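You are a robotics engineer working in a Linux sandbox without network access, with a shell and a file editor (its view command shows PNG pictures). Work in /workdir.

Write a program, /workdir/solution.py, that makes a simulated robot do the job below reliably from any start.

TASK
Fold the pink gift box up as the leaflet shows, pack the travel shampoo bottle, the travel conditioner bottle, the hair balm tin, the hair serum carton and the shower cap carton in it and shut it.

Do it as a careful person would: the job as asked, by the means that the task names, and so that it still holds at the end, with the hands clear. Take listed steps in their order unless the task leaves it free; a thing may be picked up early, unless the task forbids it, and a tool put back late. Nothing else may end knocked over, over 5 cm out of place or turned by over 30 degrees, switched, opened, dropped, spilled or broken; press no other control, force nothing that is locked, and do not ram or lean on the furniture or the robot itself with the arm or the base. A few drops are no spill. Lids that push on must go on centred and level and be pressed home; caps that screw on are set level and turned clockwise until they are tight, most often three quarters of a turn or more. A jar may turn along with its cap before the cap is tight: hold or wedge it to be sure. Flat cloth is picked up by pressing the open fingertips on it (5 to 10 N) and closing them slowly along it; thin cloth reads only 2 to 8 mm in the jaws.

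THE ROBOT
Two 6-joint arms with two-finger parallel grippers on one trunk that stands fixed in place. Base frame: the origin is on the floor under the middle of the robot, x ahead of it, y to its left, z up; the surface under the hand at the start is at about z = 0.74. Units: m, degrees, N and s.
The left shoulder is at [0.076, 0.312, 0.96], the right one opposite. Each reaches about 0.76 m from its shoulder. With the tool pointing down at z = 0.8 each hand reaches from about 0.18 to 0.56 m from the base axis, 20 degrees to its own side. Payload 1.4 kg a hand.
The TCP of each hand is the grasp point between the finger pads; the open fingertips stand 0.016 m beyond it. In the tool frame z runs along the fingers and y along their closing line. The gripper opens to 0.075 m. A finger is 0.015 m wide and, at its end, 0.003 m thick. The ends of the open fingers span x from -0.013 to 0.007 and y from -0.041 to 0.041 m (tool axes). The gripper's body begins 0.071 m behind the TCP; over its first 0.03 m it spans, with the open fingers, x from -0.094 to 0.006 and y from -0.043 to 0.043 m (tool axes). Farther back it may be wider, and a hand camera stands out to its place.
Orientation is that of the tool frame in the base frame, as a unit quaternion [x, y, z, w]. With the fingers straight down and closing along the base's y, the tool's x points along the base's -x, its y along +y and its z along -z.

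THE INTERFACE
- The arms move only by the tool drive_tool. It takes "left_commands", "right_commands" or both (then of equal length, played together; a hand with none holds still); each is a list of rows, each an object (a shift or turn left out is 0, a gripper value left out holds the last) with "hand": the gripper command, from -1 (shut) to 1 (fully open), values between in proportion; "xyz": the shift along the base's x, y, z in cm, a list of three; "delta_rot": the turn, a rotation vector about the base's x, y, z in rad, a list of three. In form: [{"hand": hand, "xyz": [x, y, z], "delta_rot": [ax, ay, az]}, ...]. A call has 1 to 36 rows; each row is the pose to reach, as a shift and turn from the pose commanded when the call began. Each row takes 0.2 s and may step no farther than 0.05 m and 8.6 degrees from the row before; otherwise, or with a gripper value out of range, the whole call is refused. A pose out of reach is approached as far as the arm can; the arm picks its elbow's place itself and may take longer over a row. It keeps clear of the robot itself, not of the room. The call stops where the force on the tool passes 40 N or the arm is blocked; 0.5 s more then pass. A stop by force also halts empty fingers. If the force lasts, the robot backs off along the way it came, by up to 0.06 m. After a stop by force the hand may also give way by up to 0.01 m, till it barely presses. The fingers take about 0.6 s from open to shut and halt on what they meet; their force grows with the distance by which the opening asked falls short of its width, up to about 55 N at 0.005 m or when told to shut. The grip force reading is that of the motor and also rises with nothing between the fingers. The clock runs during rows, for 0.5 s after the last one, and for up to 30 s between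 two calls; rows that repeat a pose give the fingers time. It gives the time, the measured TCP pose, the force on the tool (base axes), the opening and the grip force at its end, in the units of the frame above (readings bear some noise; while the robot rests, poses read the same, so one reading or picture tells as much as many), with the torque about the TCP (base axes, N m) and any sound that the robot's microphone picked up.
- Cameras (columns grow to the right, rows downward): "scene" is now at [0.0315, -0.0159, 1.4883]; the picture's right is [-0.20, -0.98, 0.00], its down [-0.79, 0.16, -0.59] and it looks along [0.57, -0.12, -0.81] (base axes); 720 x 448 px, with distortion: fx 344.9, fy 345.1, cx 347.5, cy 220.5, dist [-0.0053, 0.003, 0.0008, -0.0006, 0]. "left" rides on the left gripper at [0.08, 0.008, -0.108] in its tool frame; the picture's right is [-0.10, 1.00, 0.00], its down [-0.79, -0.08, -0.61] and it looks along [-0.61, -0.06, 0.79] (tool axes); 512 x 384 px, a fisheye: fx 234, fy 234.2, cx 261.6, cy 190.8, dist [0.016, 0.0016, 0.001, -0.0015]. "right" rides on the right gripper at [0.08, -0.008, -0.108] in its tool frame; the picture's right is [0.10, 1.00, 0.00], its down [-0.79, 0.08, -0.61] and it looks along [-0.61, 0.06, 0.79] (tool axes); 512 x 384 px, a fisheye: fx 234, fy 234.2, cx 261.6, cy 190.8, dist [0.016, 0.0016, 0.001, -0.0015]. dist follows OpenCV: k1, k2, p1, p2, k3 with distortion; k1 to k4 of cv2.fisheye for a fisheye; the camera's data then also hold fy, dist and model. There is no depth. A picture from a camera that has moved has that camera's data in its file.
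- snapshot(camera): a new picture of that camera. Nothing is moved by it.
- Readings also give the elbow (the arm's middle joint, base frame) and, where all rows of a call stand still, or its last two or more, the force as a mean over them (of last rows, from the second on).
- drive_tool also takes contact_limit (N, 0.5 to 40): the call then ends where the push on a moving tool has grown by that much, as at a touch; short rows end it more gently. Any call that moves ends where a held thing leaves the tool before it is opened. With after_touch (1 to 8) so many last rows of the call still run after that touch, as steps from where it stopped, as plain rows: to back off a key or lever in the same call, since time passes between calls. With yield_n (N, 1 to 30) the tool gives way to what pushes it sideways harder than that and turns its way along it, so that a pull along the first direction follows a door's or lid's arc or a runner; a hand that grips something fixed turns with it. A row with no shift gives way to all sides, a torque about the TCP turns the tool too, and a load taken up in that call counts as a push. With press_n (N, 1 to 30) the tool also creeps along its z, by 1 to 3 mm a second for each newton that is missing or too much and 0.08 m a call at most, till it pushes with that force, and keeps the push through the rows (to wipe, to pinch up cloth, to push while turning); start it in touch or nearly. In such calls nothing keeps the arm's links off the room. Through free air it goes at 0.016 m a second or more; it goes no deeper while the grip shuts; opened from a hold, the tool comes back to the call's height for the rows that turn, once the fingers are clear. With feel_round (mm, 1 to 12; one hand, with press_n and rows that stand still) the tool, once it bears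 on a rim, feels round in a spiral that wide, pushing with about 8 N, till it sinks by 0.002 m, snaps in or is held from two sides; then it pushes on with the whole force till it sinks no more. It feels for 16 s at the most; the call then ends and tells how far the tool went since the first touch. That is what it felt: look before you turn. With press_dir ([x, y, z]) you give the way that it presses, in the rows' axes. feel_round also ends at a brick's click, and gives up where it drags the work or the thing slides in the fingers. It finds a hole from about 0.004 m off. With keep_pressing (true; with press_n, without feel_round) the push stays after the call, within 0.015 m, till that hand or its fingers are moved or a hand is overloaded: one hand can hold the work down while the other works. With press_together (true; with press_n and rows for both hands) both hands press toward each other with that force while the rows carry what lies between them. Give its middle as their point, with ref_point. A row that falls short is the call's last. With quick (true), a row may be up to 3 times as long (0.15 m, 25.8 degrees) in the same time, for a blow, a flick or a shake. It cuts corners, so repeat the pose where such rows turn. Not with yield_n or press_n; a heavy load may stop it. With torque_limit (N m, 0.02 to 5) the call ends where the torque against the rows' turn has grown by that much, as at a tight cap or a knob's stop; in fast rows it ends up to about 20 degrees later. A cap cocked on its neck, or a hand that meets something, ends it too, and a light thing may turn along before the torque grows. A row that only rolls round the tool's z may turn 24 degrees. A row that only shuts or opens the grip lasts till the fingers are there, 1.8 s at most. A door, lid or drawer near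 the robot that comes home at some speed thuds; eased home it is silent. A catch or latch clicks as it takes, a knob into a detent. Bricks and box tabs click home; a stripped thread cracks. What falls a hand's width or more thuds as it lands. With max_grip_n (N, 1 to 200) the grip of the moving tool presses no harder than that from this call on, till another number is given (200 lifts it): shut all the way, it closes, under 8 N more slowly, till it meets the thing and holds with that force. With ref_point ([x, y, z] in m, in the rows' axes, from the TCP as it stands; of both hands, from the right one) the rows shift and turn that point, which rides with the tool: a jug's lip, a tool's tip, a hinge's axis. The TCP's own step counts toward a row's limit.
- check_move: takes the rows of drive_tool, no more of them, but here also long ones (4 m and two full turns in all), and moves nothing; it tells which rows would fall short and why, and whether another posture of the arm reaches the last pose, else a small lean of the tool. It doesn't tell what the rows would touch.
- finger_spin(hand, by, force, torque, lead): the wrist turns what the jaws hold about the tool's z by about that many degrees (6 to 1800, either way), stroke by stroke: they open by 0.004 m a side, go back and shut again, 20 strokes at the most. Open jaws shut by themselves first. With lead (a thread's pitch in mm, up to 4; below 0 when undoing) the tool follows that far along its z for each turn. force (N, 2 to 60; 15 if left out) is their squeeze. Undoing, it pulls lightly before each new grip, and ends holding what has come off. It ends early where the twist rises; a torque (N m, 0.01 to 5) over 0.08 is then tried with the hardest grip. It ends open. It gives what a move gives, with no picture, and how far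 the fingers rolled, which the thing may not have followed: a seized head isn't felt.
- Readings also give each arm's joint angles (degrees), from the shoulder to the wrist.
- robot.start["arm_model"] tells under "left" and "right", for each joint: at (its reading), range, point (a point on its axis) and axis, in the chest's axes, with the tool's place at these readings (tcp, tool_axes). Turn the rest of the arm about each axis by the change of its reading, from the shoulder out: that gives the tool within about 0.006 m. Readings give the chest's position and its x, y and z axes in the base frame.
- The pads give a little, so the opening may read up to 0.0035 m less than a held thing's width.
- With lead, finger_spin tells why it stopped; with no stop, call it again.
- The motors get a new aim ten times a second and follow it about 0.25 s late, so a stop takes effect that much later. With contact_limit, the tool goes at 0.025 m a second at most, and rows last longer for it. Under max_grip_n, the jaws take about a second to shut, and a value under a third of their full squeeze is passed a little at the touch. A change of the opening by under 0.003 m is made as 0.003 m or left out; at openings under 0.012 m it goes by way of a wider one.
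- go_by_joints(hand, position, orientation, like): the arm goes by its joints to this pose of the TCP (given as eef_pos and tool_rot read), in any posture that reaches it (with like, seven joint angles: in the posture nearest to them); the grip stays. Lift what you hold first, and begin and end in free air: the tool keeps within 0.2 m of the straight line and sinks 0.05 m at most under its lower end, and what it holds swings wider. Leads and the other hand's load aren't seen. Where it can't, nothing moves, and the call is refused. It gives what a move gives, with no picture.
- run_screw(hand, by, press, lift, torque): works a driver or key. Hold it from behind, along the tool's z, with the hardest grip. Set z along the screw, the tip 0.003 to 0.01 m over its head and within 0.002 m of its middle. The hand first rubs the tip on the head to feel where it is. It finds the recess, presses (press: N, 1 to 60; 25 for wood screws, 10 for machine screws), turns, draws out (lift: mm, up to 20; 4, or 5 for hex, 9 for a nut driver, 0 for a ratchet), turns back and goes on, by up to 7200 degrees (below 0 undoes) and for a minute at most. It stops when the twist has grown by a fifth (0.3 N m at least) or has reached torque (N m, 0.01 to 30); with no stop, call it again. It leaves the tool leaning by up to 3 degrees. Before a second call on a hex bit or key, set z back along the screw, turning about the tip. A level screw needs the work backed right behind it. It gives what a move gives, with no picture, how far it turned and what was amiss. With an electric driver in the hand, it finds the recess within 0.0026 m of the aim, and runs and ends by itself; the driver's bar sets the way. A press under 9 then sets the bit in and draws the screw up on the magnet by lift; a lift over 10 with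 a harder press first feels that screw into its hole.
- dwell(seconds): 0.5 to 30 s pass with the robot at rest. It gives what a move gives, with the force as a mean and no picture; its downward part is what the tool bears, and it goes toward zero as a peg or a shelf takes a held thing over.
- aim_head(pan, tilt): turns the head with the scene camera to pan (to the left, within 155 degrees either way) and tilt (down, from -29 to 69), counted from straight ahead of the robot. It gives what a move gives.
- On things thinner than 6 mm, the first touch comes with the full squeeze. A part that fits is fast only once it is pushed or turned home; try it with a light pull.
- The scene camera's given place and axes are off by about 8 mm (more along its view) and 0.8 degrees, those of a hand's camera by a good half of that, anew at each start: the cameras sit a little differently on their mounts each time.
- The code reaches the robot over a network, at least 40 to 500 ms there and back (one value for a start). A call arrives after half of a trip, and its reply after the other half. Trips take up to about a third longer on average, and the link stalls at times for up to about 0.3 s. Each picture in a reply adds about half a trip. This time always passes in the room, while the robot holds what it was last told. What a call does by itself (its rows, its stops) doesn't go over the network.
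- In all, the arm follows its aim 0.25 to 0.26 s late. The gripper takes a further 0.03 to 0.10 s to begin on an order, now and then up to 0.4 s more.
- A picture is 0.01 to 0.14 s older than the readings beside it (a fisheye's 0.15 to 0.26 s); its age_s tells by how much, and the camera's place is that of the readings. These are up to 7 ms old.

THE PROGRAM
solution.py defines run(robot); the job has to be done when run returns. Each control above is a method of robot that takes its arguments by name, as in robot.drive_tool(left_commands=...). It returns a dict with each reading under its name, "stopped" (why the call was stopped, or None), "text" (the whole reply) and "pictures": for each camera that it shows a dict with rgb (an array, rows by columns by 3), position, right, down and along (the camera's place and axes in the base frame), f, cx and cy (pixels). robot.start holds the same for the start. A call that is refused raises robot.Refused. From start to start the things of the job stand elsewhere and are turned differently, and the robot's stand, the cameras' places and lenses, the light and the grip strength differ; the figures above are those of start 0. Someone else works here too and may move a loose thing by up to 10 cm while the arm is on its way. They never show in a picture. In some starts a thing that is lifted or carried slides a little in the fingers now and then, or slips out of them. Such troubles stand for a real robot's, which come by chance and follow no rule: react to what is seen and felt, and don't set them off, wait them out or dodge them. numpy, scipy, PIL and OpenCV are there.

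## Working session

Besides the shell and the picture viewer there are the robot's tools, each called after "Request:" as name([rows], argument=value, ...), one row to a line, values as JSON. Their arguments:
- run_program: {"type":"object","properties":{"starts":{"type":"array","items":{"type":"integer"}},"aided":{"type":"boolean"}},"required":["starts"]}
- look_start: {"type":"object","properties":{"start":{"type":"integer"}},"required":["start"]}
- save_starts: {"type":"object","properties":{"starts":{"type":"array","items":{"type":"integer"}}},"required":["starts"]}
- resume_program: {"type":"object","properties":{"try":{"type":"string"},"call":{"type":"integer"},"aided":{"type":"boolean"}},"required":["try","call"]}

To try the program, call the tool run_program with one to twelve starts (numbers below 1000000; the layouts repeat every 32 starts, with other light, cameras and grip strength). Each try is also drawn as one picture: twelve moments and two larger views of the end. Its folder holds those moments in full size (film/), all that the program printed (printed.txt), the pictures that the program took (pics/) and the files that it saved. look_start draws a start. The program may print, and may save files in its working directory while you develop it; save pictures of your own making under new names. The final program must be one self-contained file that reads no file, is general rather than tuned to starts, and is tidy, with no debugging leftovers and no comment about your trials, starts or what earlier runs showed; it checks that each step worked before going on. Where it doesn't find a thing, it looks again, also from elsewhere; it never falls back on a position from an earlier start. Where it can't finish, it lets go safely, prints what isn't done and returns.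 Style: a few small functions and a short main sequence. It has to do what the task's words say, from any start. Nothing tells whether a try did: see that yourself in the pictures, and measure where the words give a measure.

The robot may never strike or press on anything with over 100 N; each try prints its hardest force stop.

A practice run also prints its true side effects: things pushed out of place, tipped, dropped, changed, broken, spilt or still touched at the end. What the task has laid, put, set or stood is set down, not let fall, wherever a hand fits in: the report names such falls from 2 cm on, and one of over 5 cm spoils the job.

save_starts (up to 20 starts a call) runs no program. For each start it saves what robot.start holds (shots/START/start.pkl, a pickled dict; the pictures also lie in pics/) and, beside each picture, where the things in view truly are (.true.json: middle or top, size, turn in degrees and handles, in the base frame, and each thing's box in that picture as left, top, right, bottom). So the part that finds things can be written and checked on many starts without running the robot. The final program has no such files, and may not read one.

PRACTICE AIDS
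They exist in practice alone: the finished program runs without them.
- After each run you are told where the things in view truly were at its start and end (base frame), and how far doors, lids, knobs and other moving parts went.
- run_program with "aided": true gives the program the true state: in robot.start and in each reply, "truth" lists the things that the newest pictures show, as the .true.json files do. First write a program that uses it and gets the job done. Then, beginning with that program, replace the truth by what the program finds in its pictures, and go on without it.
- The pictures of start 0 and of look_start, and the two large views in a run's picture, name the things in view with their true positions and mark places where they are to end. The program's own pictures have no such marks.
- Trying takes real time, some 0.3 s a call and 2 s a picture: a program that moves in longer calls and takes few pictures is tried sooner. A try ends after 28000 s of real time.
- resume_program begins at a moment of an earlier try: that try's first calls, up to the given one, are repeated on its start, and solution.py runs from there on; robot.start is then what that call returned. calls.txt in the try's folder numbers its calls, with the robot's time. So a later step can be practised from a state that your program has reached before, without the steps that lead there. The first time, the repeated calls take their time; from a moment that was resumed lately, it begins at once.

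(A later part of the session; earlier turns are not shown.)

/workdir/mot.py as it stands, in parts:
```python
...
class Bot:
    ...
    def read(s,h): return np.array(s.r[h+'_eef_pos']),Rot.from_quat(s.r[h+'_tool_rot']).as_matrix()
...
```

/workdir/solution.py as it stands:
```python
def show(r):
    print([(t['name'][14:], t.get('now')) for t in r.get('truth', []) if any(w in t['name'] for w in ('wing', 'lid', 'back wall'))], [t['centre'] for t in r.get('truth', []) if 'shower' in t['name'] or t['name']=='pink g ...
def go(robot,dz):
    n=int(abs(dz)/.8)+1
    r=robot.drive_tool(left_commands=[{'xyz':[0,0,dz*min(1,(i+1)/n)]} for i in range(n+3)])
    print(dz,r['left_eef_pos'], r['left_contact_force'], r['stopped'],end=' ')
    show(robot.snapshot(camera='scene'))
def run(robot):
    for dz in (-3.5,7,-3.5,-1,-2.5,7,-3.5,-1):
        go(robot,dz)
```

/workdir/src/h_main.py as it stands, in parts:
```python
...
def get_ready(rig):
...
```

```bash
cd /workdir; cat > tmp/x_wall.py <<'E'

def _wall(rig):
    if rig.robot.start['pictures']['scene']['f'] > 350:
        ITEMS['shower cap carton'] = ITEMS['shower cap carton']._replace(place=(-.0525, .042))
    else:
        for n, y in (('travel shampoo bottle', -.051), ('travel conditioner bottle', -.004)):
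            ITEMS[n] = ITEMS[n]._replace(place=(.0355, y))
    return get_ready(rig)
STEPS[0] = (STEPS[0][0], _wall)
E
./mk -x tmp/x_wall.py && python3 -c "
import ast;ast.parse(open('solution.py').read())"
```

```text
(no output)
```

Request:
run_program(starts=[71,72,73,74], aided=true)

```text
start 71: the program ran to its end; ended at 849 s after 462 calls; force stops 0; side effects: none; picture: runs/092_start71/film.png
truly, at the start (base frame, m): pink gift box middle [0.495, -0.25, 0.741], turned -155.0 degrees; travel shampoo bottle middle [0.565, 0.136, 0.75], turned -31.0 degrees; pink gift box inside top [0.496, -0.252, 0.743], turned -155.0 degrees; travel conditioner bottle middle [0.616, 0.243, 0.75], turned -167.0 degrees; hair balm tin middle [0.43, 0.162, 0.75], turned 21.0 degrees; hair serum carton middle [0.682, 0.062, 0.75], turned 117.0 degrees; shower cap carton middle [0.575, -0.006, 0.749], turned 136.0 degrees; pink gift box right front ear middle [0.342, -0.198, 0.741], turned to -0.0 degrees (shut 90.0, open 0.0); pink gift box wall top middle [0.436, -0.124, 0.741], turned to -0.0 degrees (shut 90.0, open 0.0); pink gift box front wall middle [0.448, -0.149, 0.741], turned to -0.0 degrees (shut 90.0, open 0.0); pink gift box inner wall middle [0.424, -0.099, 0.741], turned to -0.0 degrees (shut 90.0, open 0.0); pink gift box right side middle [0.39, -0.299, 0.741], turned to 0.0 degrees (shut 90.0, open 0.0); pink gift box left front ear middle [0.552, -0.099, 0.741], turned to -0.0 degrees (shut 90.0, open 0.0); pink gift box right back ear middle [0.437, -0.4, 0.741], turned to 0.0 degrees (shut 90.0, open 0.0); pink gift box left side middle [0.6, -0.201, 0.741], turned to 0.0 degrees (shut 90.0, open 0.0); pink gift box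 back wall middle [0.542, -0.351, 0.741], turned to -0.0 degrees (shut 90.0, open 0.0)
truly, at the end (base frame, m): pink gift box middle [0.392, 0.003, 0.741], turned 177.0 degrees; travel shampoo bottle middle [0.429, -0.05, 0.753], turned -10.0 degrees; pink gift box inside top [0.392, 0.001, 0.743], turned 177.0 degrees; travel conditioner bottle middle [0.427, 0.001, 0.753], turned 175.0 degrees; hair balm tin middle [0.361, -0.025, 0.753], turned 113.0 degrees; hair serum carton middle [0.424, 0.047, 0.753], turned 178.0 degrees; shower cap carton middle [0.351, 0.046, 0.753], turned 176.0 degrees; red switch cap middle [0.5, -0.635, 0.747], turned -90.0 degrees; blue switch cap middle [0.47, -0.7, 0.747], turned -90.0 degrees; hairdryer fan motor middle [0.575, -0.715, 0.772], turned -90.0 degrees; copper heater coil middle [0.625, -0.635, 0.774], turned -90.0 degrees
truly, parts that move: pink gift box right front ear turns from 90 (shut) to 0 (open) degrees: -0 at the start, -18 to 157.8 on the way, 89.6 at the end; pink gift box wall top turns from 90 (shut) to 0 (open) degrees: -0 at the start, -0.2 to 97.8 on the way, 78.5 at the end; pink gift box front wall turns from 90 (shut) to 0 (open) degrees: -0 at the start, -0.1 to 90.8 on the way, 89.5 at the end; pink gift box inner wall turns from 90 (shut) to 0 (open) degrees: -0 at the start, -0 to 109.4 on the way, 100.5 at the end; pink gift box right side turns from 90 (shut) to 0 (open) degrees: 0 at the start, -0.2 to 142.7 on the way, 89.6 at the end; pink gift box left front ear turns from 90 (shut) to 0 (open) degrees: -0 at the start, -9.3 to 150.5 on the way, 89.6 at the end; pink gift box right back ear turns from 90 (shut) to 0 (open) degrees: 0 at the start, -18 to 167.8 on the way, 89.4 at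 the end; pink gift box left side turns from 90 (shut) to 0 (open) degrees: 0 at the start, 0 to 140.7 on the way, 89.6 at the end
Stopped: the lid would not go right home. Not done: shut the lid

start 72: the program ran to its end; ended at 788 s after 429 calls; force stops 0; side effects: none; picture: runs/092_start72/film.png
truly, at the start (base frame, m): pink gift box middle [0.465, -0.19, 0.741], turned -168.0 degrees; travel shampoo bottle middle [0.543, 0.07, 0.75], turned -33.0 degrees; pink gift box inside top [0.465, -0.192, 0.743], turned -168.0 degrees; travel conditioner bottle middle [0.388, 0.108, 0.75], turned 5.0 degrees; hair balm tin middle [0.374, 0.209, 0.75], turned -166.0 degrees; hair serum carton middle [0.67, 0.049, 0.75], turned 102.0 degrees; shower cap carton middle [0.593, 0.213, 0.749], turned 61.0 degrees; pink gift box right front ear middle [0.328, -0.104, 0.741], turned to -0.0 degrees (shut 90.0, open 0.0); pink gift box right side middle [0.351, -0.214, 0.741], turned to 0.0 degrees (shut 90.0, open 0.0); pink gift box front wall middle [0.442, -0.081, 0.741], turned to -0.0 degrees (shut 90.0, open 0.0); pink gift box wall top middle [0.436, -0.054, 0.741], turned to -0.0 degrees (shut 90.0, open 0.0); pink gift box inner wall middle [0.43, -0.027, 0.741], turned to 0.0 degrees (shut 90.0, open 0.0); pink gift box right back ear middle [0.374, -0.323, 0.741], turned to 0.0 degrees (shut 90.0, open 0.0); pink gift box back wall middle [0.488, -0.299, 0.741], turned to -0.0 degrees (shut 90.0, open 0.0); pink gift box left front ear middle [0.555, -0.056, 0.741], turned to -0.0 degrees (shut 90.0, open 0.0); pink gift box left side middle [0.578, -0.166, 0.741], turned to 0.0 degrees (shut 90.0, open 0.0)
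truly, at the end (base frame, m): pink gift box middle [0.4, 0.006, 0.741], turned 176.0 degrees; travel shampoo bottle middle [0.426, -0.045, 0.753], turned -4.0 degrees; pink gift box inside top [0.4, 0.004, 0.743], turned 176.0 degrees; travel conditioner bottle middle [0.433, 0.003, 0.753], turned -4.0 degrees; hair balm tin middle [0.351, -0.021, 0.753], turned -165.0 degrees; hair serum carton middle [0.434, 0.049, 0.753], turned 176.0 degrees; shower cap carton middle [0.361, 0.052, 0.752], turned -6.0 degrees; red switch cap middle [0.5, -0.635, 0.747], turned -90.0 degrees; blue switch cap middle [0.47, -0.7, 0.747], turned -90.0 degrees; hairdryer fan motor middle [0.575, -0.715, 0.772], turned -90.0 degrees; copper heater coil middle [0.625, -0.635, 0.774], turned -90.0 degrees
truly, parts that move: pink gift box right front ear turns from 90 (shut) to 0 (open) degrees: -0 at the start, -13.2 to 154.5 on the way, 89.6 at the end; pink gift box right side turns from 90 (shut) to 0 (open) degrees: 0 at the start, -0.1 to 142.5 on the way, 89.6 at the end; pink gift box front wall turns from 90 (shut) to 0 (open) degrees: -0 at the start, -0.1 to 90.7 on the way, 89.5 at the end; pink gift box wall top turns from 90 (shut) to 0 (open) degrees: -0 at the start, -0.2 to 97.4 on the way, 80.8 at the end; pink gift box inner wall turns from 90 (shut) to 0 (open) degrees: 0 at the start, 0 to 109.1 on the way, 98.3 at the end; pink gift box right back ear turns from 90 (shut) to 0 (open) degrees: 0 at the start, -13.5 to 169 on the way, 89.4 at the end; pink gift box back wall turns from 90 (shut) to 0 (open) degrees: -0 at the start, -0.1 to 90.6 on the way, 87.7 at the end; pink gift box left front ear turns from 90 (shut) to 0 (open) degrees: -0 at the start, -12.2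 to 149.6 on the way, 89.6 at the end

start 73: the program ran to its end; ended at 805 s after 426 calls; force stops 0; side effects: none; picture: runs/092_start73/film.png
truly, at the start (base frame, m): pink gift box middle [0.459, -0.259, 0.741], turned 171.0 degrees; travel shampoo bottle middle [0.476, 0.023, 0.75], turned 14.0 degrees; pink gift box inside top [0.459, -0.26, 0.743], turned 171.0 degrees; travel conditioner bottle middle [0.289, 0.045, 0.75], turned -62.0 degrees; hair balm tin middle [0.377, 0.112, 0.75], turned 84.0 degrees; hair serum carton middle [0.5, 0.225, 0.75], turned -154.0 degrees; shower cap carton middle [0.626, 0.143, 0.749], turned -52.0 degrees; pink gift box right front ear middle [0.362, -0.129, 0.741], turned to -0.0 degrees (shut 90.0, open 0.0); pink gift box right side middle [0.344, -0.24, 0.741], turned to 0.0 degrees (shut 90.0, open 0.0); pink gift box front wall middle [0.477, -0.149, 0.741], turned to -0.0 degrees (shut 90.0, open 0.0); pink gift box wall top middle [0.481, -0.121, 0.741], turned to -0.0 degrees (shut 90.0, open 0.0); pink gift box inner wall middle [0.485, -0.094, 0.741], turned to -0.0 degrees (shut 90.0, open 0.0); pink gift box right back ear middle [0.327, -0.349, 0.741], turned to 0.0 degrees (shut 90.0, open 0.0); pink gift box back wall middle [0.441, -0.368, 0.741], turned to -0.0 degrees (shut 90.0, open 0.0); pink gift box left front ear middle [0.591, -0.166, 0.741], turned to -0.0 degrees (shut 90.0, open 0.0); pink gift box left side middle [0.573, -0.277, 0.741], turned to 0.0 degrees (shut 90.0, open 0.0)
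truly, at the end (base frame, m): pink gift box middle [0.402, 0.008, 0.741], turned 176.0 degrees; travel shampoo bottle middle [0.434, -0.046, 0.753], turned -10.0 degrees; pink gift box inside top [0.402, 0.006, 0.743], turned 176.0 degrees; travel conditioner bottle middle [0.438, 0.004, 0.754], turned -1.0 degrees; hair serum carton middle [0.441, 0.049, 0.753], turned 176.0 degrees; shower cap carton middle [0.364, 0.05, 0.752], turned -5.0 degrees; red switch cap middle [0.45, -0.685, 0.747], turned -90.0 degrees; blue switch cap middle [0.42, -0.75, 0.747], turned -90.0 degrees; copper heater coil middle [0.575, -0.685, 0.774], turned -90.0 degrees; hairdryer fan motor middle [0.525, -0.765, 0.772], turned -90.0 degrees
truly, parts that move: pink gift box right front ear turns from 90 (shut) to 0 (open) degrees: -0 at the start, -18.7 to 155.2 on the way, 89.6 at the end; pink gift box right side turns from 90 (shut) to 0 (open) degrees: 0 at the start, -0.1 to 143 on the way, 89.5 at the end; pink gift box front wall turns from 90 (shut) to 0 (open) degrees: -0 at the start, -0 to 90.7 on the way, 89.5 at the end; pink gift box wall top turns from 90 (shut) to 0 (open) degrees: -0 at the start, -0.2 to 96.7 on the way, 79.7 at the end; pink gift box inner wall turns from 90 (shut) to 0 (open) degrees: -0 at the start, -0 to 108.7 on the way, 99.3 at the end; pink gift box right back ear turns from 90 (shut) to 0 (open) degrees: 0 at the start, -18.7 to 169.8 on the way, 89.4 at the end; pink gift box back wall turns from 90 (shut) to 0 (open) degrees: -0 at the start, -0.1 to 90.5 on the way, 86.7 at the end; pink gift box left front ear turns from 90 (shut) to 0 (open) degrees: -0 at the start, -10.4 to 154.6 on the way, 89.6 at the end
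Stopped: the lid would not go right home. Not done: shut the lid

start 74: the program ran to its end; ended at 1143 s after 510 calls; force stops 0; side effects: none; picture: runs/092_start74/film.png
truly, at the start (base frame, m): pink gift box middle [0.489, -0.312, 0.741], turned 152.0 degrees; travel shampoo bottle middle [0.445, -0.049, 0.75], turned -75.0 degrees; pink gift box inside top [0.488, -0.313, 0.743], turned 152.0 degrees; travel conditioner bottle middle [0.549, 0.0, 0.75], turned -87.0 degrees; hair balm tin middle [0.489, 0.153, 0.75], turned -98.0 degrees; hair serum carton middle [0.704, 0.039, 0.75], turned -93.0 degrees; shower cap carton middle [0.603, 0.101, 0.749], turned 19.0 degrees; pink gift box right side middle [0.387, -0.256, 0.741], turned to 0.0 degrees (shut 90.0, open 0.0); pink gift box right back ear middle [0.334, -0.354, 0.741], turned to 0.0 degrees (shut 90.0, open 0.0); pink gift box right front ear middle [0.441, -0.157, 0.741], turned to -0.0 degrees (shut 90.0, open 0.0); pink gift box back wall middle [0.436, -0.409, 0.741], turned to -0.0 degrees (shut 90.0, open 0.0); pink gift box front wall middle [0.542, -0.214, 0.741], turned to -0.0 degrees (shut 90.0, open 0.0); pink gift box right lid wing middle [0.291, -0.455, 0.741], turned to 0.0 degrees (shut 90.0, open 0.0); pink gift box wall top middle [0.555, -0.189, 0.741], turned to -0.0 degrees (shut 90.0, open 0.0); pink gift box inner wall middle [0.568, -0.165, 0.741], turned to 0.0 degrees (shut 90.0, open 0.0); pink gift box lid middle [0.386, -0.503, 0.741], turned to 0.0 degrees (shut 90.0, open 0.0)
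truly, at the end (base frame, m): pink gift box middle [0.402, 0.008, 0.741], turned 176.0 degrees; pink gift box inside top [0.402, 0.006, 0.743], turned 176.0 degrees; travel conditioner bottle middle [0.438, 0.004, 0.754], turned -2.0 degrees; hair balm tin middle [0.352, -0.018, 0.753], turned -30.0 degrees; hair serum carton middle [0.44, 0.052, 0.753], turned 176.0 degrees; shower cap carton middle [0.363, 0.053, 0.752], turned -5.0 degrees; red switch cap middle [0.5, -0.685, 0.747], turned -90.0 degrees
truly, parts that move: pink gift box right side turns from 90 (shut) to 0 (open) degrees: 0 at the start, -0.1 to 142.7 on the way, 89.7 at the end; pink gift box right back ear turns from 90 (shut) to 0 (open) degrees: 0 at the start, -17.9 to 165.8 on the way, 89.4 at the end; pink gift box right front ear turns from 90 (shut) to 0 (open) degrees: -0 at the start, -17.9 to 156.4 on the way, 89.6 at the end; pink gift box back wall turns from 90 (shut) to 0 (open) degrees: -0 at the start, -0.1 to 90.5 on the way, 86.7 at the end; pink gift box front wall turns from 90 (shut) to 0 (open) degrees: -0 at the start, -0.1 to 90.8 on the way, 89.5 at the end; pink gift box right lid wing turns from 90 (shut) to 0 (open) degrees: 0 at the start, 0 to 172 on the way, 99.7 at the end; pink gift box wall top turns from 90 (shut) to 0 (open) degrees: -0 at the start, -0 to 97.4 on the way, 79.7 at the end; pink gift box inner wall turns from 90 (shut) to 0 (open) degrees: 0 at the start, 0 to 108.7 on the way, 99.3 at the end
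Stopped: the lid would not go right home. Not done: shut the lid
```

```bash
cd /workdir; for s in 71 72 73 74; do echo "#### $s"; awk '/^== 19/{p=1} p' runs/092_start$s/log.txt | grep -E "press_lid|^==|recognise|find_items|shut:" | cut -c1-170; done; sed -i 's/7\[5-9\]|8\[0-3\]/92/; s/0\[78\]\*/09*/' tmp/places.py; python3 tmp/places.py | head -4
```

```text
#### 71
== 19 shut the lid call 408 robot 762s real 1782s
441 811s shut>press_lid:1688  l[-3 -2 12]a1F[0 0 -15]o59 | LID87
442 813s shut>press_lid:1689  l[-3 -1 12]a1F[1 -1 -16]o59 r[1 7 2]a1F[0 2 1]o0 | 
443 816s shut>press_lid:1686  l[-5 1 9]a1F[1 -1 -26]o59 | RW103 bw86
444 818s shut>press_lid:1687  l[-3 -1 0]a0F[0 1 0]o59 | 
445 819s shut>press_lid:1688  l[-2 0 12]a0F[0 0 -16]o59 | RW105
446 821s shut>press_lid:1689  l[-2 1 11]a0F[-1 -1 -16]o59 r[1 7 2]a1F[0 1 0]o0 | RW107
447 824s shut>press_lid:1686  l[-5 4 4]a2F[0 -2 -27]o59 | white[346 -27 3 105 0] blue[345 45 3 177 2] RW113
448 826s shut>press_lid:1687  l[-3 1 -4]a1F[0 -1 0]o59 | orange[419 -2 3 178 0] RW117
449 827s shut>press_lid:1688  l[-3 1 9]a1F[-1 -1 -12]o59 | white[349 -27 3 105 0]
450 829s shut>press_lid:1689  l[-4 1 7]a1F[0 -1 -12]o59 r[1 8 2]a1F[0 1 -1]o0 | white[352 -27 3 106 0] blue[348 45 3 177 3] RW123 FL89 LID90
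451 832s shut>press_lid:1686  l[-6 5 -5]a2F[-1 0 -25]o59 | purple[429 -51 3 -10 0] orange[427 1 3 175 0] white[362 -26 6 114 7] blue[349 45 2 177 0] BW89 RW148 FL86
452 834s shut>press_lid:1687  l[0 3 -3]a1F[-1 -1 1]o59 | box[-4 12 1 0 0] white[361 -25 3 113 0] green[424 47 3 177 0] RW114 FL90
453 835s shut>press_lid:1688  l[-3 1 10]a1F[1 -1 -13]o59 | 
454 837s shut>press_lid:1689  l[-2 2 9]a0F[0 -1 -13]o59 r[2 9 2]a2F[1 1 0]o0 | RW119
455 839s shut>press_lid:1693  l[-1 2 -4]a1F[1 0 0]o59 r[-1 0 -2]a1F[0 0 0]o0 | 
  = find_items none
462 848s recognise>view:713 scene  | 
  = recognise 0 {'back': 90, 'lid': 90, 'flap': 90}
== end robot 848s real 1998s from 06:38:35
#### 72
== 19 shut the lid call 375 robot 701s real 1597s
408 750s shut>press_lid:1688  l[-3 -2 12]a1F[2 -1 -14]o59 | LID87
409 752s shut>press_lid:1689  l[-3 -2 11]a1F[1 -1 -16]o59 r[2 8 3]a2F[0 1 0]o0 | 
410 755s shut>press_lid:1686  l[-6 -1 8]a2F[0 -1 -24]o59 | 
411 756s shut>press_lid:1687  l[0 -2 2]a0F[-2 1 -1]o59 | 
412 758s shut>press_lid:1688  l[-2 0 11]a1F[2 0 -14]o59 | 
413 760s shut>press_lid:1689  l[-2 0 11]a0F[1 0 -15]o59 r[2 8 3]a2F[1 1 1]o0 | blue[355 51 2 -6 0]
414 763s shut>press_lid:1686  l[-6 1 5]a2F[-1 0 -26]o59 | RW102
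415 765s shut>press_lid:1687  l[-1 2 -1]a0F[0 1 1]o59 | 
416 766s shut>press_lid:1688  l[-3 1 11]a1F[0 0 -16]o59 | 
417 768s shut>press_lid:1689  l[-3 2 11]a1F[0 0 -16]o59 r[2 8 3]a2F[0 1 0]o0 | blue[358 51 2 -6 0]
418 771s shut>press_lid:1686  l[-8 4 3]a2F[0 -1 -28]o59 | RW107
419 773s shut>press_lid:1687  l[-2 2 -1]a1F[1 -1 1]o59 | white[351 -21 3 -165 0] blue[361 52 2 -6 0]
420 774s shut>press_lid:1688  l[-5 4 -3]a2F[0 -1 -7]o59 | RW99 FL85 LID95
421 776s shut>press_lid:1689  l[-6 3 -3]a1F[0 0 -10]o59 r[2 9 3]a2F[-1 1 1]o0 | 
422 779s shut>press_lid:1693  l[0 1 -3]a1F[0 -1 1]o59 r[0 0 -2]a0F[0 0 1]o0 | 
  = find_items none
429 788s recognise>view:713 scene  | 
  = recognise 0 {'back': 90, 'lid': 90, 'flap': 90}
== -> True RS90 LS90 RF90 LF90 RB89 LB90 FW90 WT81 IW98 BW88 LID95 RW99 LW97 FL85
== end robot 788s real 1813s from 06:38:35
#### 73
== 19 shut the lid call 372 robot 717s real 1649s
405 767s shut>press_lid:1688  l[-3 -5 14]a1F[1 0 -14]o59 | box[3 13 1 1 0] purple[435 -47 5 -4 4] orange[438 0 5 -3 4]
406 769s shut>press_lid:1689  l[-3 -6 14]a2F[1 0 -17]o59 r[1 5 3]a1F[0 3 1]o0 | 
407 772s shut>press_lid:1686  l[-5 -4 10]a2F[1 0 -27]o59 | LID83
408 774s shut>press_lid:1687  l[-2 -4 1]a1F[-1 0 -1]o60 | purple[434 -47 3 -5 0] orange[437 2 3 -2 1]
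409 775s shut>press_lid:1688  l[-3 -5 14]a1F[1 0 -16]o59 | purple[435 -46 5 -6 3] orange[438 1 5 -2 5]
410 777s shut>press_lid:1689  l[-3 -5 14]a1F[0 1 -17]o59 r[1 5 3]a1F[0 2 0]o0 | 
411 780s shut>press_lid:1686  l[-7 -3 7]a2F[0 1 -27]o59 | 
412 782s shut>press_lid:1687  l[-2 -3 2]a1F[0 0 0]o60 | purple[434 -46 3 -7 0] orange[437 3 3 -2 0] blue[364 50 2 -4 0] bw86
413 783s shut>press_lid:1688  l[-2 -4 14]a1F[1 -1 -14]o59 | purple[435 -46 5 -8 3] orange[438 3 5 -2 5]
414 785s shut>press_lid:1689  l[-2 -4 14]a1F[1 -1 -16]o59 r[1 5 3]a1F[1 2 0]o0 | 
415 788s shut>press_lid:1686  l[-6 -2 6]a2F[-1 -1 -33]o59 | RB91 FL91 LID85
416 790s shut>press_lid:1687  l[-1 -2 1]a1F[0 0 0]o60 | purple[434 -46 3 -9 0] orange[437 4 3 -2 0] green[441 49 3 176 0]
417 792s shut>press_lid:1688  l[-1 -3 14]a1F[1 0 -16]o59 | purple[434 -46 4 -9 3] orange[438 4 5 -2 5]
418 794s shut>press_lid:1689  l[-2 -3 13]a1F[1 -1 -16]o59 r[1 5 3]a1F[0 2 1]o0 | 
419 796s shut>press_lid:1693  l[-1 1 -3]a1F[2 -1 0]o60 r[0 0 -1]a0F[1 0 0]o0 | purple[434 -46 3 -10 0] orange[438 4 4 -1 2]
  = find_items none
426 805s recognise>view:713 scene  | 
  = recognise 0 {'back': 90, 'lid': 90, 'flap': 90}
== end robot 805s real 1871s from 06:38:35
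#### 74
== 19 shut the lid call 456 robot 1036s real 2168s
489 1098s shut>press_lid:1688  l[-1 -3 16]a1F[0 0 -16]o59 | orange[438 0 5 -4 4] LID83
490 1100s shut>press_lid:1689  l[-1 -3 16]a1F[2 0 -17]o59 r[3 6 3]a2F[0 2 0]o0 | 
491 1103s shut>press_lid:1686  l[-3 -1 12]a1F[1 0 -27]o59 | 
492 1105s shut>press_lid:1687  l[-1 -3 1]a1F[1 -1 -1]o59 | orange[438 1 3 -4 1]
493 1107s shut>press_lid:1688  l[0 -3 16]a1F[2 -1 -17]o59 | orange[438 1 5 -4 5]
494 1109s shut>press_lid:1689  l[0 -3 16]a1F[1 0 -17]o59 r[3 7 3]a2F[1 1 1]o0 | 
495 1112s shut>press_lid:1686  l[-3 0 10]a1F[2 0 -29]o59 | 
496 1114s shut>press_lid:1687  l[-1 -2 2]a1F[1 0 -1]o59 | box[-1 8 1 -1 0] orange[438 2 3 -3 0] blue[363 53 2 -5 0] RB90 bw86
497 1116s shut>press_lid:1688  l[0 -3 15]a1F[1 0 -18]o59 | orange[438 2 5 -3 5]
498 1118s shut>press_lid:1689  l[-1 -3 15]a1F[1 1 -19]o59 r[3 7 3]a2F[0 1 1]o0 | 
499 1122s shut>press_lid:1686  l[-4 1 9]a1F[1 0 -31]o59 | LID85
500 1124s shut>press_lid:1687  l[-1 -2 1]a1F[0 0 0]o59 | orange[438 3 3 -3 1]
501 1126s shut>press_lid:1688  l[-1 -2 15]a1F[2 0 -17]o59 | orange[438 3 5 -3 5]
502 1128s shut>press_lid:1689  l[-1 -2 15]a1F[2 -1 -18]o59 r[3 7 4]a2F[-1 2 0]o0 | 
503 1130s shut>press_lid:1693  l[-1 -1 -3]a1F[-1 1 0]o59 r[1 0 -1]a0F[0 -1 0]o0 | 
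  = find_items none
510 1141s recognise>view:713 scene  | 
  = recognise 0 {'back': 90, 'lid': 90, 'flap': 90}
== end robot 1141s real 2389s from 06:38:35
092_start71 -14.5  75.9 -50.5 | -17.0  73.4  -2.5 |  -9.6  68.9  45.6 | -82.7 -22.0  43.3 | -75.0 -24.0 -29.6 |
092_start72 -15.5  74.5 -49.1 | -11.9  78.1  -0.7 |  -8.0  70.0  44.3 | -80.0 -20.0  41.6 | -74.6 -23.6 -29.5 |
092_start73  -7.6  82.8 -50.9 |  -8.6  81.8  -4.8 |  -2.9  75.6  43.3 | -72.1 -11.3  40.5 | -71.9 -20.9 -32.2 |
092_start74  -7.4  82.6 -50.5 |  -7.6  82.4  -4.4 |  -4.1  73.9  45.5 | -72.0 -12.0  42.2 | -71.6 -20.6 -29.3 |
```

```bash
cd /workdir; ./mk -f && python3 tmp/lint.py; cp solution.py old/final_093.py; cp -r src old/src_093; diff old/final_086.py solution.py; wc -l solution.py
```

```text
long raise_side 38
unused def run
unused def __init__
unused def __init__
unused def __init__
1779 lines
208,209c208,209
<     'travel shampoo bottle': Item('purple', (70, 55, 105), *BOTTLE, (.029, -.051)),
<     'travel conditioner bottle': Item('orange', (115, 88, 58), *BOTTLE, (.029, -.004)),
---
>     'travel shampoo bottle': Item('purple', (70, 55, 105), *BOTTLE, (.028, -.051)),
>     'travel conditioner bottle': Item('orange', (115, 88, 58), *BOTTLE, (.028, -.004)),
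211c211
<                               (.032, .044)),
---
>                               (.033, .044)),
213c213
<                               (-.046, .042)),
---
>                               (-.044, .042)),
1667,1671c1667
<     """Hold the flap in while the lid goes down, and press the lid home. False if it would not go home."""
<     def on_top(lid, press):
<         axes = down(180, -13, -10)
<         return touching(on_lid(90, lid, LID - .05)[0] - .05 * X, -.03 * jaw(axes, Y), axes, .06, -press * Z)
< 
---
>     """Hold the flap in while the lid goes down. False if it would not go in."""
1679,1681c1675,1692
<     rig.move(step=.008, left=[on_top(81, 4), on_top(85, 6), on_top(90, 8)])
<     rig.move(hold=5, left=[on_top(90, 11)], right=[backstop(3)])
<     home = rig.lag('left')[2] < .004
---
>     return True
> 
> 
> def press_lid(rig):
>     """Press the lid home. A firm press, eased off again, shifts an item on whose edge a wing has come down."""
>     def on_top(lid, press):
>         axes = down(180, -13, -10)
>         return touching(on_lid(90, lid, LID - .05)[0] - .05 * X, -.03 * jaw(axes, Y), axes, .06, -press * Z)
> 
>     for firm in (0, 22, 25, 28):
>         if firm:
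>             rig.move(step=.008, hold=8, left=[on_top(90, firm)])
>             rig.move(step=.008, left=[on_top(86, 4), on_top(81, 0)])
>         rig.move(step=.008, left=[on_top(81, 4), on_top(85, 6), on_top(90, 8)])
>         rig.move(hold=5, left=[on_top(90, 11)], right=[backstop(3)])
>         home = rig.lag('left')[2] < .004
>         if home:
>             break
1688a1700
>     home = tucked and press_lid(rig)
1692,1695c1704,1710
<     if tucked and not find_items(rig.view(), rig.box[:2], .1):
<         return recognise(rig, dict(back=90, lid=90, flap=90), *ajar) == 0
<     recognise(rig, *ajar)
<     return False
---
>     if not tucked or find_items(rig.view(), rig.box[:2], .1):
>         recognise(rig, *ajar)
>         return False
>     stays_down = recognise(rig, dict(back=90, lid=90, flap=90), *ajar) == 0
>     if stays_down and not home:
>         raise Stuck('the lid would not go right home')
>     return stays_down
1778 solution.py
```

Request:
run_program(starts=[106,107,108,109,110,111,112,113,114,115,116,131])

```text
start 106: the program ran to its end; ended at 1023 s after 495 calls; force stops 0; side effects: none; picture: runs/093_start106/film.png
truly, at the start (base frame, m): pink gift box middle [0.489, -0.312, 0.741], turned 152.0 degrees; travel shampoo bottle middle [0.445, -0.049, 0.75], turned -75.0 degrees; pink gift box inside top [0.488, -0.313, 0.743], turned 152.0 degrees; travel conditioner bottle middle [0.549, 0.0, 0.75], turned -87.0 degrees; hair balm tin middle [0.489, 0.153, 0.75], turned -98.0 degrees; hair serum carton middle [0.704, 0.039, 0.75], turned -93.0 degrees; shower cap carton middle [0.603, 0.101, 0.749], turned 19.0 degrees; pink gift box right side middle [0.387, -0.256, 0.741], turned to 0.0 degrees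 (shut 90.0, open 0.0); pink gift box right front ear middle [0.441, -0.157, 0.741], turned to -0.0 degrees (shut 90.0, open 0.0); pink gift box right back ear middle [0.334, -0.354, 0.741], turned to 0.0 degrees (shut 90.0, open 0.0); pink gift box front wall middle [0.542, -0.214, 0.741], turned to -0.0 degrees (shut 90.0, open 0.0); pink gift box wall top middle [0.555, -0.189, 0.741], turned to -0.0 degrees (shut 90.0, open 0.0); pink gift box inner wall middle [0.568, -0.165, 0.741], turned to 0.0 degrees (shut 90.0, open 0.0); pink gift box back wall middle [0.436, -0.409, 0.741], turned to -0.0 degrees (shut 90.0, open 0.0); pink gift box right lid wing middle [0.291, -0.455, 0.741], turned to 0.0 degrees (shut 90.0, open 0.0); pink gift box left side middle [0.591, -0.367, 0.741], turned to 0.0 degrees (shut 90.0, open 0.0)
truly, at the end (base frame, m): pink gift box middle [0.398, 0.0, 0.741], turned 173.0 degrees; travel shampoo bottle middle [0.423, -0.054, 0.753], turned -5.0 degrees; pink gift box inside top [0.398, -0.002, 0.743], turned 173.0 degrees; travel conditioner bottle middle [0.427, -0.008, 0.753], turned -7.0 degrees; hair balm tin middle [0.347, -0.025, 0.753], turned -33.0 degrees; hair serum carton middle [0.434, 0.041, 0.753], turned -8.0 degrees; red switch cap middle [0.5, -0.685, 0.747], turned -90.0 degrees; copper heater coil middle [0.625, -0.685, 0.774], turned -90.0 degrees
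truly, parts that move: pink gift box right side turns from 90 (shut) to 0 (open) degrees: 0 at the start, -0.1 to 144 on the way, 89.7 at the end; pink gift box right front ear turns from 90 (shut) to 0 (open) degrees: -0 at the start, -15.5 to 156.9 on the way, 89.6 at the end; pink gift box right back ear turns from 90 (shut) to 0 (open) degrees: 0 at the start, -15.7 to 171.2 on the way, 89.5 at the end; pink gift box front wall turns from 90 (shut) to 0 (open) degrees: -0 at the start, -0.1 to 90.7 on the way, 89.5 at the end; pink gift box wall top turns from 90 (shut) to 0 (open) degrees: -0 at the start, -0.2 to 97 on the way, 82.2 at the end; pink gift box inner wall turns from 90 (shut) to 0 (open) degrees: 0 at the start, 0 to 108.8 on the way, 96.9 at the end; pink gift box back wall turns from 90 (shut) to 0 (open) degrees: -0 at the start, -0.1 to 90.6 on the way, 87.6 at the end; pink gift box right lid wing turns from 90 (shut) to 0 (open) degrees: 0 at the start, 0 to 172 on the way, 98.8 at the end

start 107: the program ran to its end; ended at 860 s after 419 calls; force stops 0; side effects: none; picture: runs/093_start107/film.png
truly, at the start (base frame, m): pink gift box middle [0.382, -0.1, 0.741], turned 149.0 degrees; travel shampoo bottle middle [0.544, 0.126, 0.75], turned 162.0 degrees; pink gift box inside top [0.381, -0.101, 0.743], turned 149.0 degrees; travel conditioner bottle middle [0.294, 0.149, 0.75], turned 92.0 degrees; hair balm tin middle [0.658, 0.285, 0.75], turned 15.0 degrees; hair serum carton middle [0.477, 0.277, 0.75], turned -10.0 degrees; shower cap carton middle [0.67, 0.173, 0.749], turned -123.0 degrees; pink gift box right side middle [0.282, -0.041, 0.741], turned to 0.0 degrees (shut 90.0, open 0.0);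 pink gift box right front ear middle [0.339, 0.056, 0.741], turned to -0.0 degrees (shut 90.0, open 0.0); pink gift box right back ear middle [0.226, -0.136, 0.741], turned to 0.0 degrees (shut 90.0, open 0.0); pink gift box front wall middle [0.439, -0.004, 0.741], turned to -0.0 degrees (shut 90.0, open 0.0); pink gift box back wall middle [0.325, -0.196, 0.741], turned to -0.0 degrees (shut 90.0, open 0.0); pink gift box wall top middle [0.453, 0.02, 0.741], turned to -0.0 degrees (shut 90.0, open 0.0); pink gift box inner wall middle [0.467, 0.044, 0.741], turned to 0.0 degrees (shut 90.0, open 0.0); pink gift box right lid wing middle [0.179, -0.236, 0.741], turned to 0.0 degrees (shut 90.0, open 0.0); pink gift box left side middle [0.482, -0.159, 0.741], turned to 0.0 degrees (shut 90.0, open 0.0)
truly, at the end (base frame, m): pink gift box middle [0.403, -0.012, 0.741], turned 174.0 degrees; pink gift box inside top [0.403, -0.014, 0.743], turned 174.0 degrees; shower cap carton middle [0.363, 0.031, 0.752], turned 174.0 degrees; blue switch cap middle [0.42, -0.6, 0.747], turned -90.0 degrees; red switch cap middle [0.45, -0.535, 0.747], turned -90.0 degrees; hairdryer fan motor middle [0.525, -0.615, 0.772], turned -90.0 degrees; teal hairdryer housing middle [0.424, -0.761, 0.767], turned -86.0 degrees; copper heater coil middle [0.575, -0.535, 0.774], turned -90.0 degrees; white lint filter middle [0.625, -0.615, 0.751], turned -90.0 degrees
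truly, parts that move: pink gift box right side turns from 90 (shut) to 0 (open) degrees: 0 at the start, -0.1 to 142.1 on the way, 89.8 at the end; pink gift box right front ear turns from 90 (shut) to 0 (open) degrees: -0 at the start, -12.3 to 153.5 on the way, 89.6 at the end; pink gift box right back ear turns from 90 (shut) to 0 (open) degrees: 0 at the start, -12.5 to 169.2 on the way, 89.8 at the end; pink gift box front wall turns from 90 (shut) to 0 (open) degrees: -0 at the start, -0.1 to 90.7 on the way, 89.5 at the end; pink gift box back wall turns from 90 (shut) to 0 (open) degrees: -0 at the start, -0.2 to 90.6 on the way, 87.6 at the end; pink gift box wall top turns from 90 (shut) to 0 (open) degrees: -0 at the start, -0 to 97.8 on the way, 79.9 at the end; pink gift box inner wall turns from 90 (shut) to 0 (open) degrees: 0 at the start, 0 to 108.9 on the way, 99.1 at the end; pink gift box right lid wing turns from 90 (shut) to 0 (open) degrees: 0 at the start, 0 to 172 on the way, 99.5 at the end

start 108: the program ran to its end; ended at 941 s after 422 calls; force stops 0; side effects: none; picture: runs/093_start108/film.png
truly, at the start (base frame, m): pink gift box middle [0.487, -0.28, 0.741], turned -177.0 degrees; travel shampoo bottle middle [0.405, -0.04, 0.75], turned -32.0 degrees; pink gift box inside top [0.487, -0.281, 0.743], turned -177.0 degrees; travel conditioner bottle middle [0.386, 0.117, 0.75], turned -26.0 degrees; hair balm tin middle [0.481, 0.189, 0.75], turned 82.0 degrees; hair serum carton middle [0.669, -0.019, 0.75], turned 142.0 degrees; shower cap carton middle [0.508, 0.02, 0.749], turned 129.0 degrees; pink gift box right front ear middle [0.364, -0.174, 0.741], turned to -0.0 degrees (shut 90.0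, open 0.0); pink gift box right side middle [0.371, -0.287, 0.741], turned to 0.0 degrees (shut 90.0, open 0.0); pink gift box front wall middle [0.48, -0.169, 0.741], turned to -0.0 degrees (shut 90.0, open 0.0); pink gift box wall top middle [0.479, -0.141, 0.741], turned to -0.0 degrees (shut 90.0, open 0.0); pink gift box inner wall middle [0.477, -0.113, 0.741], turned to -0.0 degrees (shut 90.0, open 0.0); pink gift box right back ear middle [0.378, -0.397, 0.741], turned to 0.0 degrees (shut 90.0, open 0.0); pink gift box back wall middle [0.494, -0.391, 0.741], turned to -0.0 degrees (shut 90.0, open 0.0); pink gift box left front ear middle [0.596, -0.16, 0.741], turned to -0.0 degrees (shut 90.0, open 0.0); pink gift box left side middle [0.603, -0.273, 0.741], turned to 0.0 degrees (shut 90.0, open 0.0)
truly, at the end (base frame, m): pink gift box middle [0.396, 0.005, 0.741], turned 175.0 degrees; travel shampoo bottle middle [0.42, -0.048, 0.753], turned -4.0 degrees; pink gift box inside top [0.395, 0.004, 0.743], turned 175.0 degrees; travel conditioner bottle middle [0.425, -0.001, 0.753], turned -5.0 degrees; hair balm tin middle [0.347, -0.022, 0.753], turned 82.0 degrees; hair serum carton middle [0.432, 0.048, 0.753], turned 174.0 degrees; shower cap carton middle [0.357, 0.046, 0.752], turned 174.0 degrees; red switch cap middle [0.45, -0.685, 0.747], turned -90.0 degrees; blue switch cap middle [0.42, -0.75, 0.747], turned -90.0 degrees; copper heater coil middle [0.575, -0.685, 0.774], turned -90.0 degrees; hairdryer fan motor middle [0.525, -0.765, 0.772], turned -90.0 degrees
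truly, parts that move: pink gift box right front ear turns from 90 (shut) to 0 (open) degrees: -0 at the start, -19 to 154.1 on the way, 89.6 at the end; pink gift box right side turns from 90 (shut) to 0 (open) degrees: 0 at the start, -0.1 to 143.1 on the way, 89.9 at the end; pink gift box front wall turns from 90 (shut) to 0 (open) degrees: -0 at the start, -0.3 to 90.8 on the way, 89.5 at the end; pink gift box wall top turns from 90 (shut) to 0 (open) degrees: -0 at the start, -0 to 97.2 on the way, 81.9 at the end; pink gift box inner wall turns from 90 (shut) to 0 (open) degrees: -0 at the start, -0 to 109 on the way, 97.2 at the end; pink gift box right back ear turns from 90 (shut) to 0 (open) degrees: 0 at the start, -19 to 165.4 on the way, 89.5 at the end; pink gift box back wall turns from 90 (shut) to 0 (open) degrees: -0 at the start, -0.1 to 90.6 on the way, 87.6 at the end; pink gift box left front ear turns from 90 (shut) to 0 (open) degrees: -0 at the start, -9.1 to 148.7 on the way, 89.6 at the end

start 109: the program ran to its end; ended at 880 s after 428 calls; force stops 1, the hardest at 40 N; side effects: none; picture: runs/093_start109/film.png
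truly, at the start (base frame, m): pink gift box middle [0.484, -0.276, 0.741], turned 157.0 degrees; travel shampoo bottle middle [0.389, -0.022, 0.75], turned 43.0 degrees; pink gift box inside top [0.483, -0.277, 0.743], turned 157.0 degrees; travel conditioner bottle middle [0.416, 0.14, 0.75], turned 98.0 degrees; hair balm tin middle [0.541, 0.178, 0.75], turned 43.0 degrees; hair serum carton middle [0.593, -0.044, 0.75], turned -30.0 degrees; shower cap carton middle [0.712, 0.114, 0.749], turned 37.0 degrees; pink gift box right side middle [0.377, -0.231, 0.741], turned to 0.0 degrees (shut 90.0, open 0.0); pink gift box right back ear middle [0.334, -0.333, 0.741], turned to 0.0 degrees (shut 90.0, open 0.0); pink gift box right front ear middle [0.421, -0.127, 0.741], turned to -0.0 degrees (shut 90.0, open 0.0); pink gift box back wall middle [0.441, -0.379, 0.741], turned to -0.0 degrees (shut 90.0, open 0.0); pink gift box front wall middle [0.527, -0.173, 0.741], turned to -0.0 degrees (shut 90.0, open 0.0); pink gift box wall top middle [0.538, -0.148, 0.741], turned to -0.0 degrees (shut 90.0, open 0.0); pink gift box inner wall middle [0.548, -0.122, 0.741], turned to -0.0 degrees (shut 90.0, open 0.0); pink gift box right lid wing middle [0.301, -0.438, 0.741], turned to 0.0 degrees (shut 90.0, open 0.0); pink gift box left side middle [0.591, -0.321, 0.741], turned to 0.0 degrees (shut 90.0, open 0.0)
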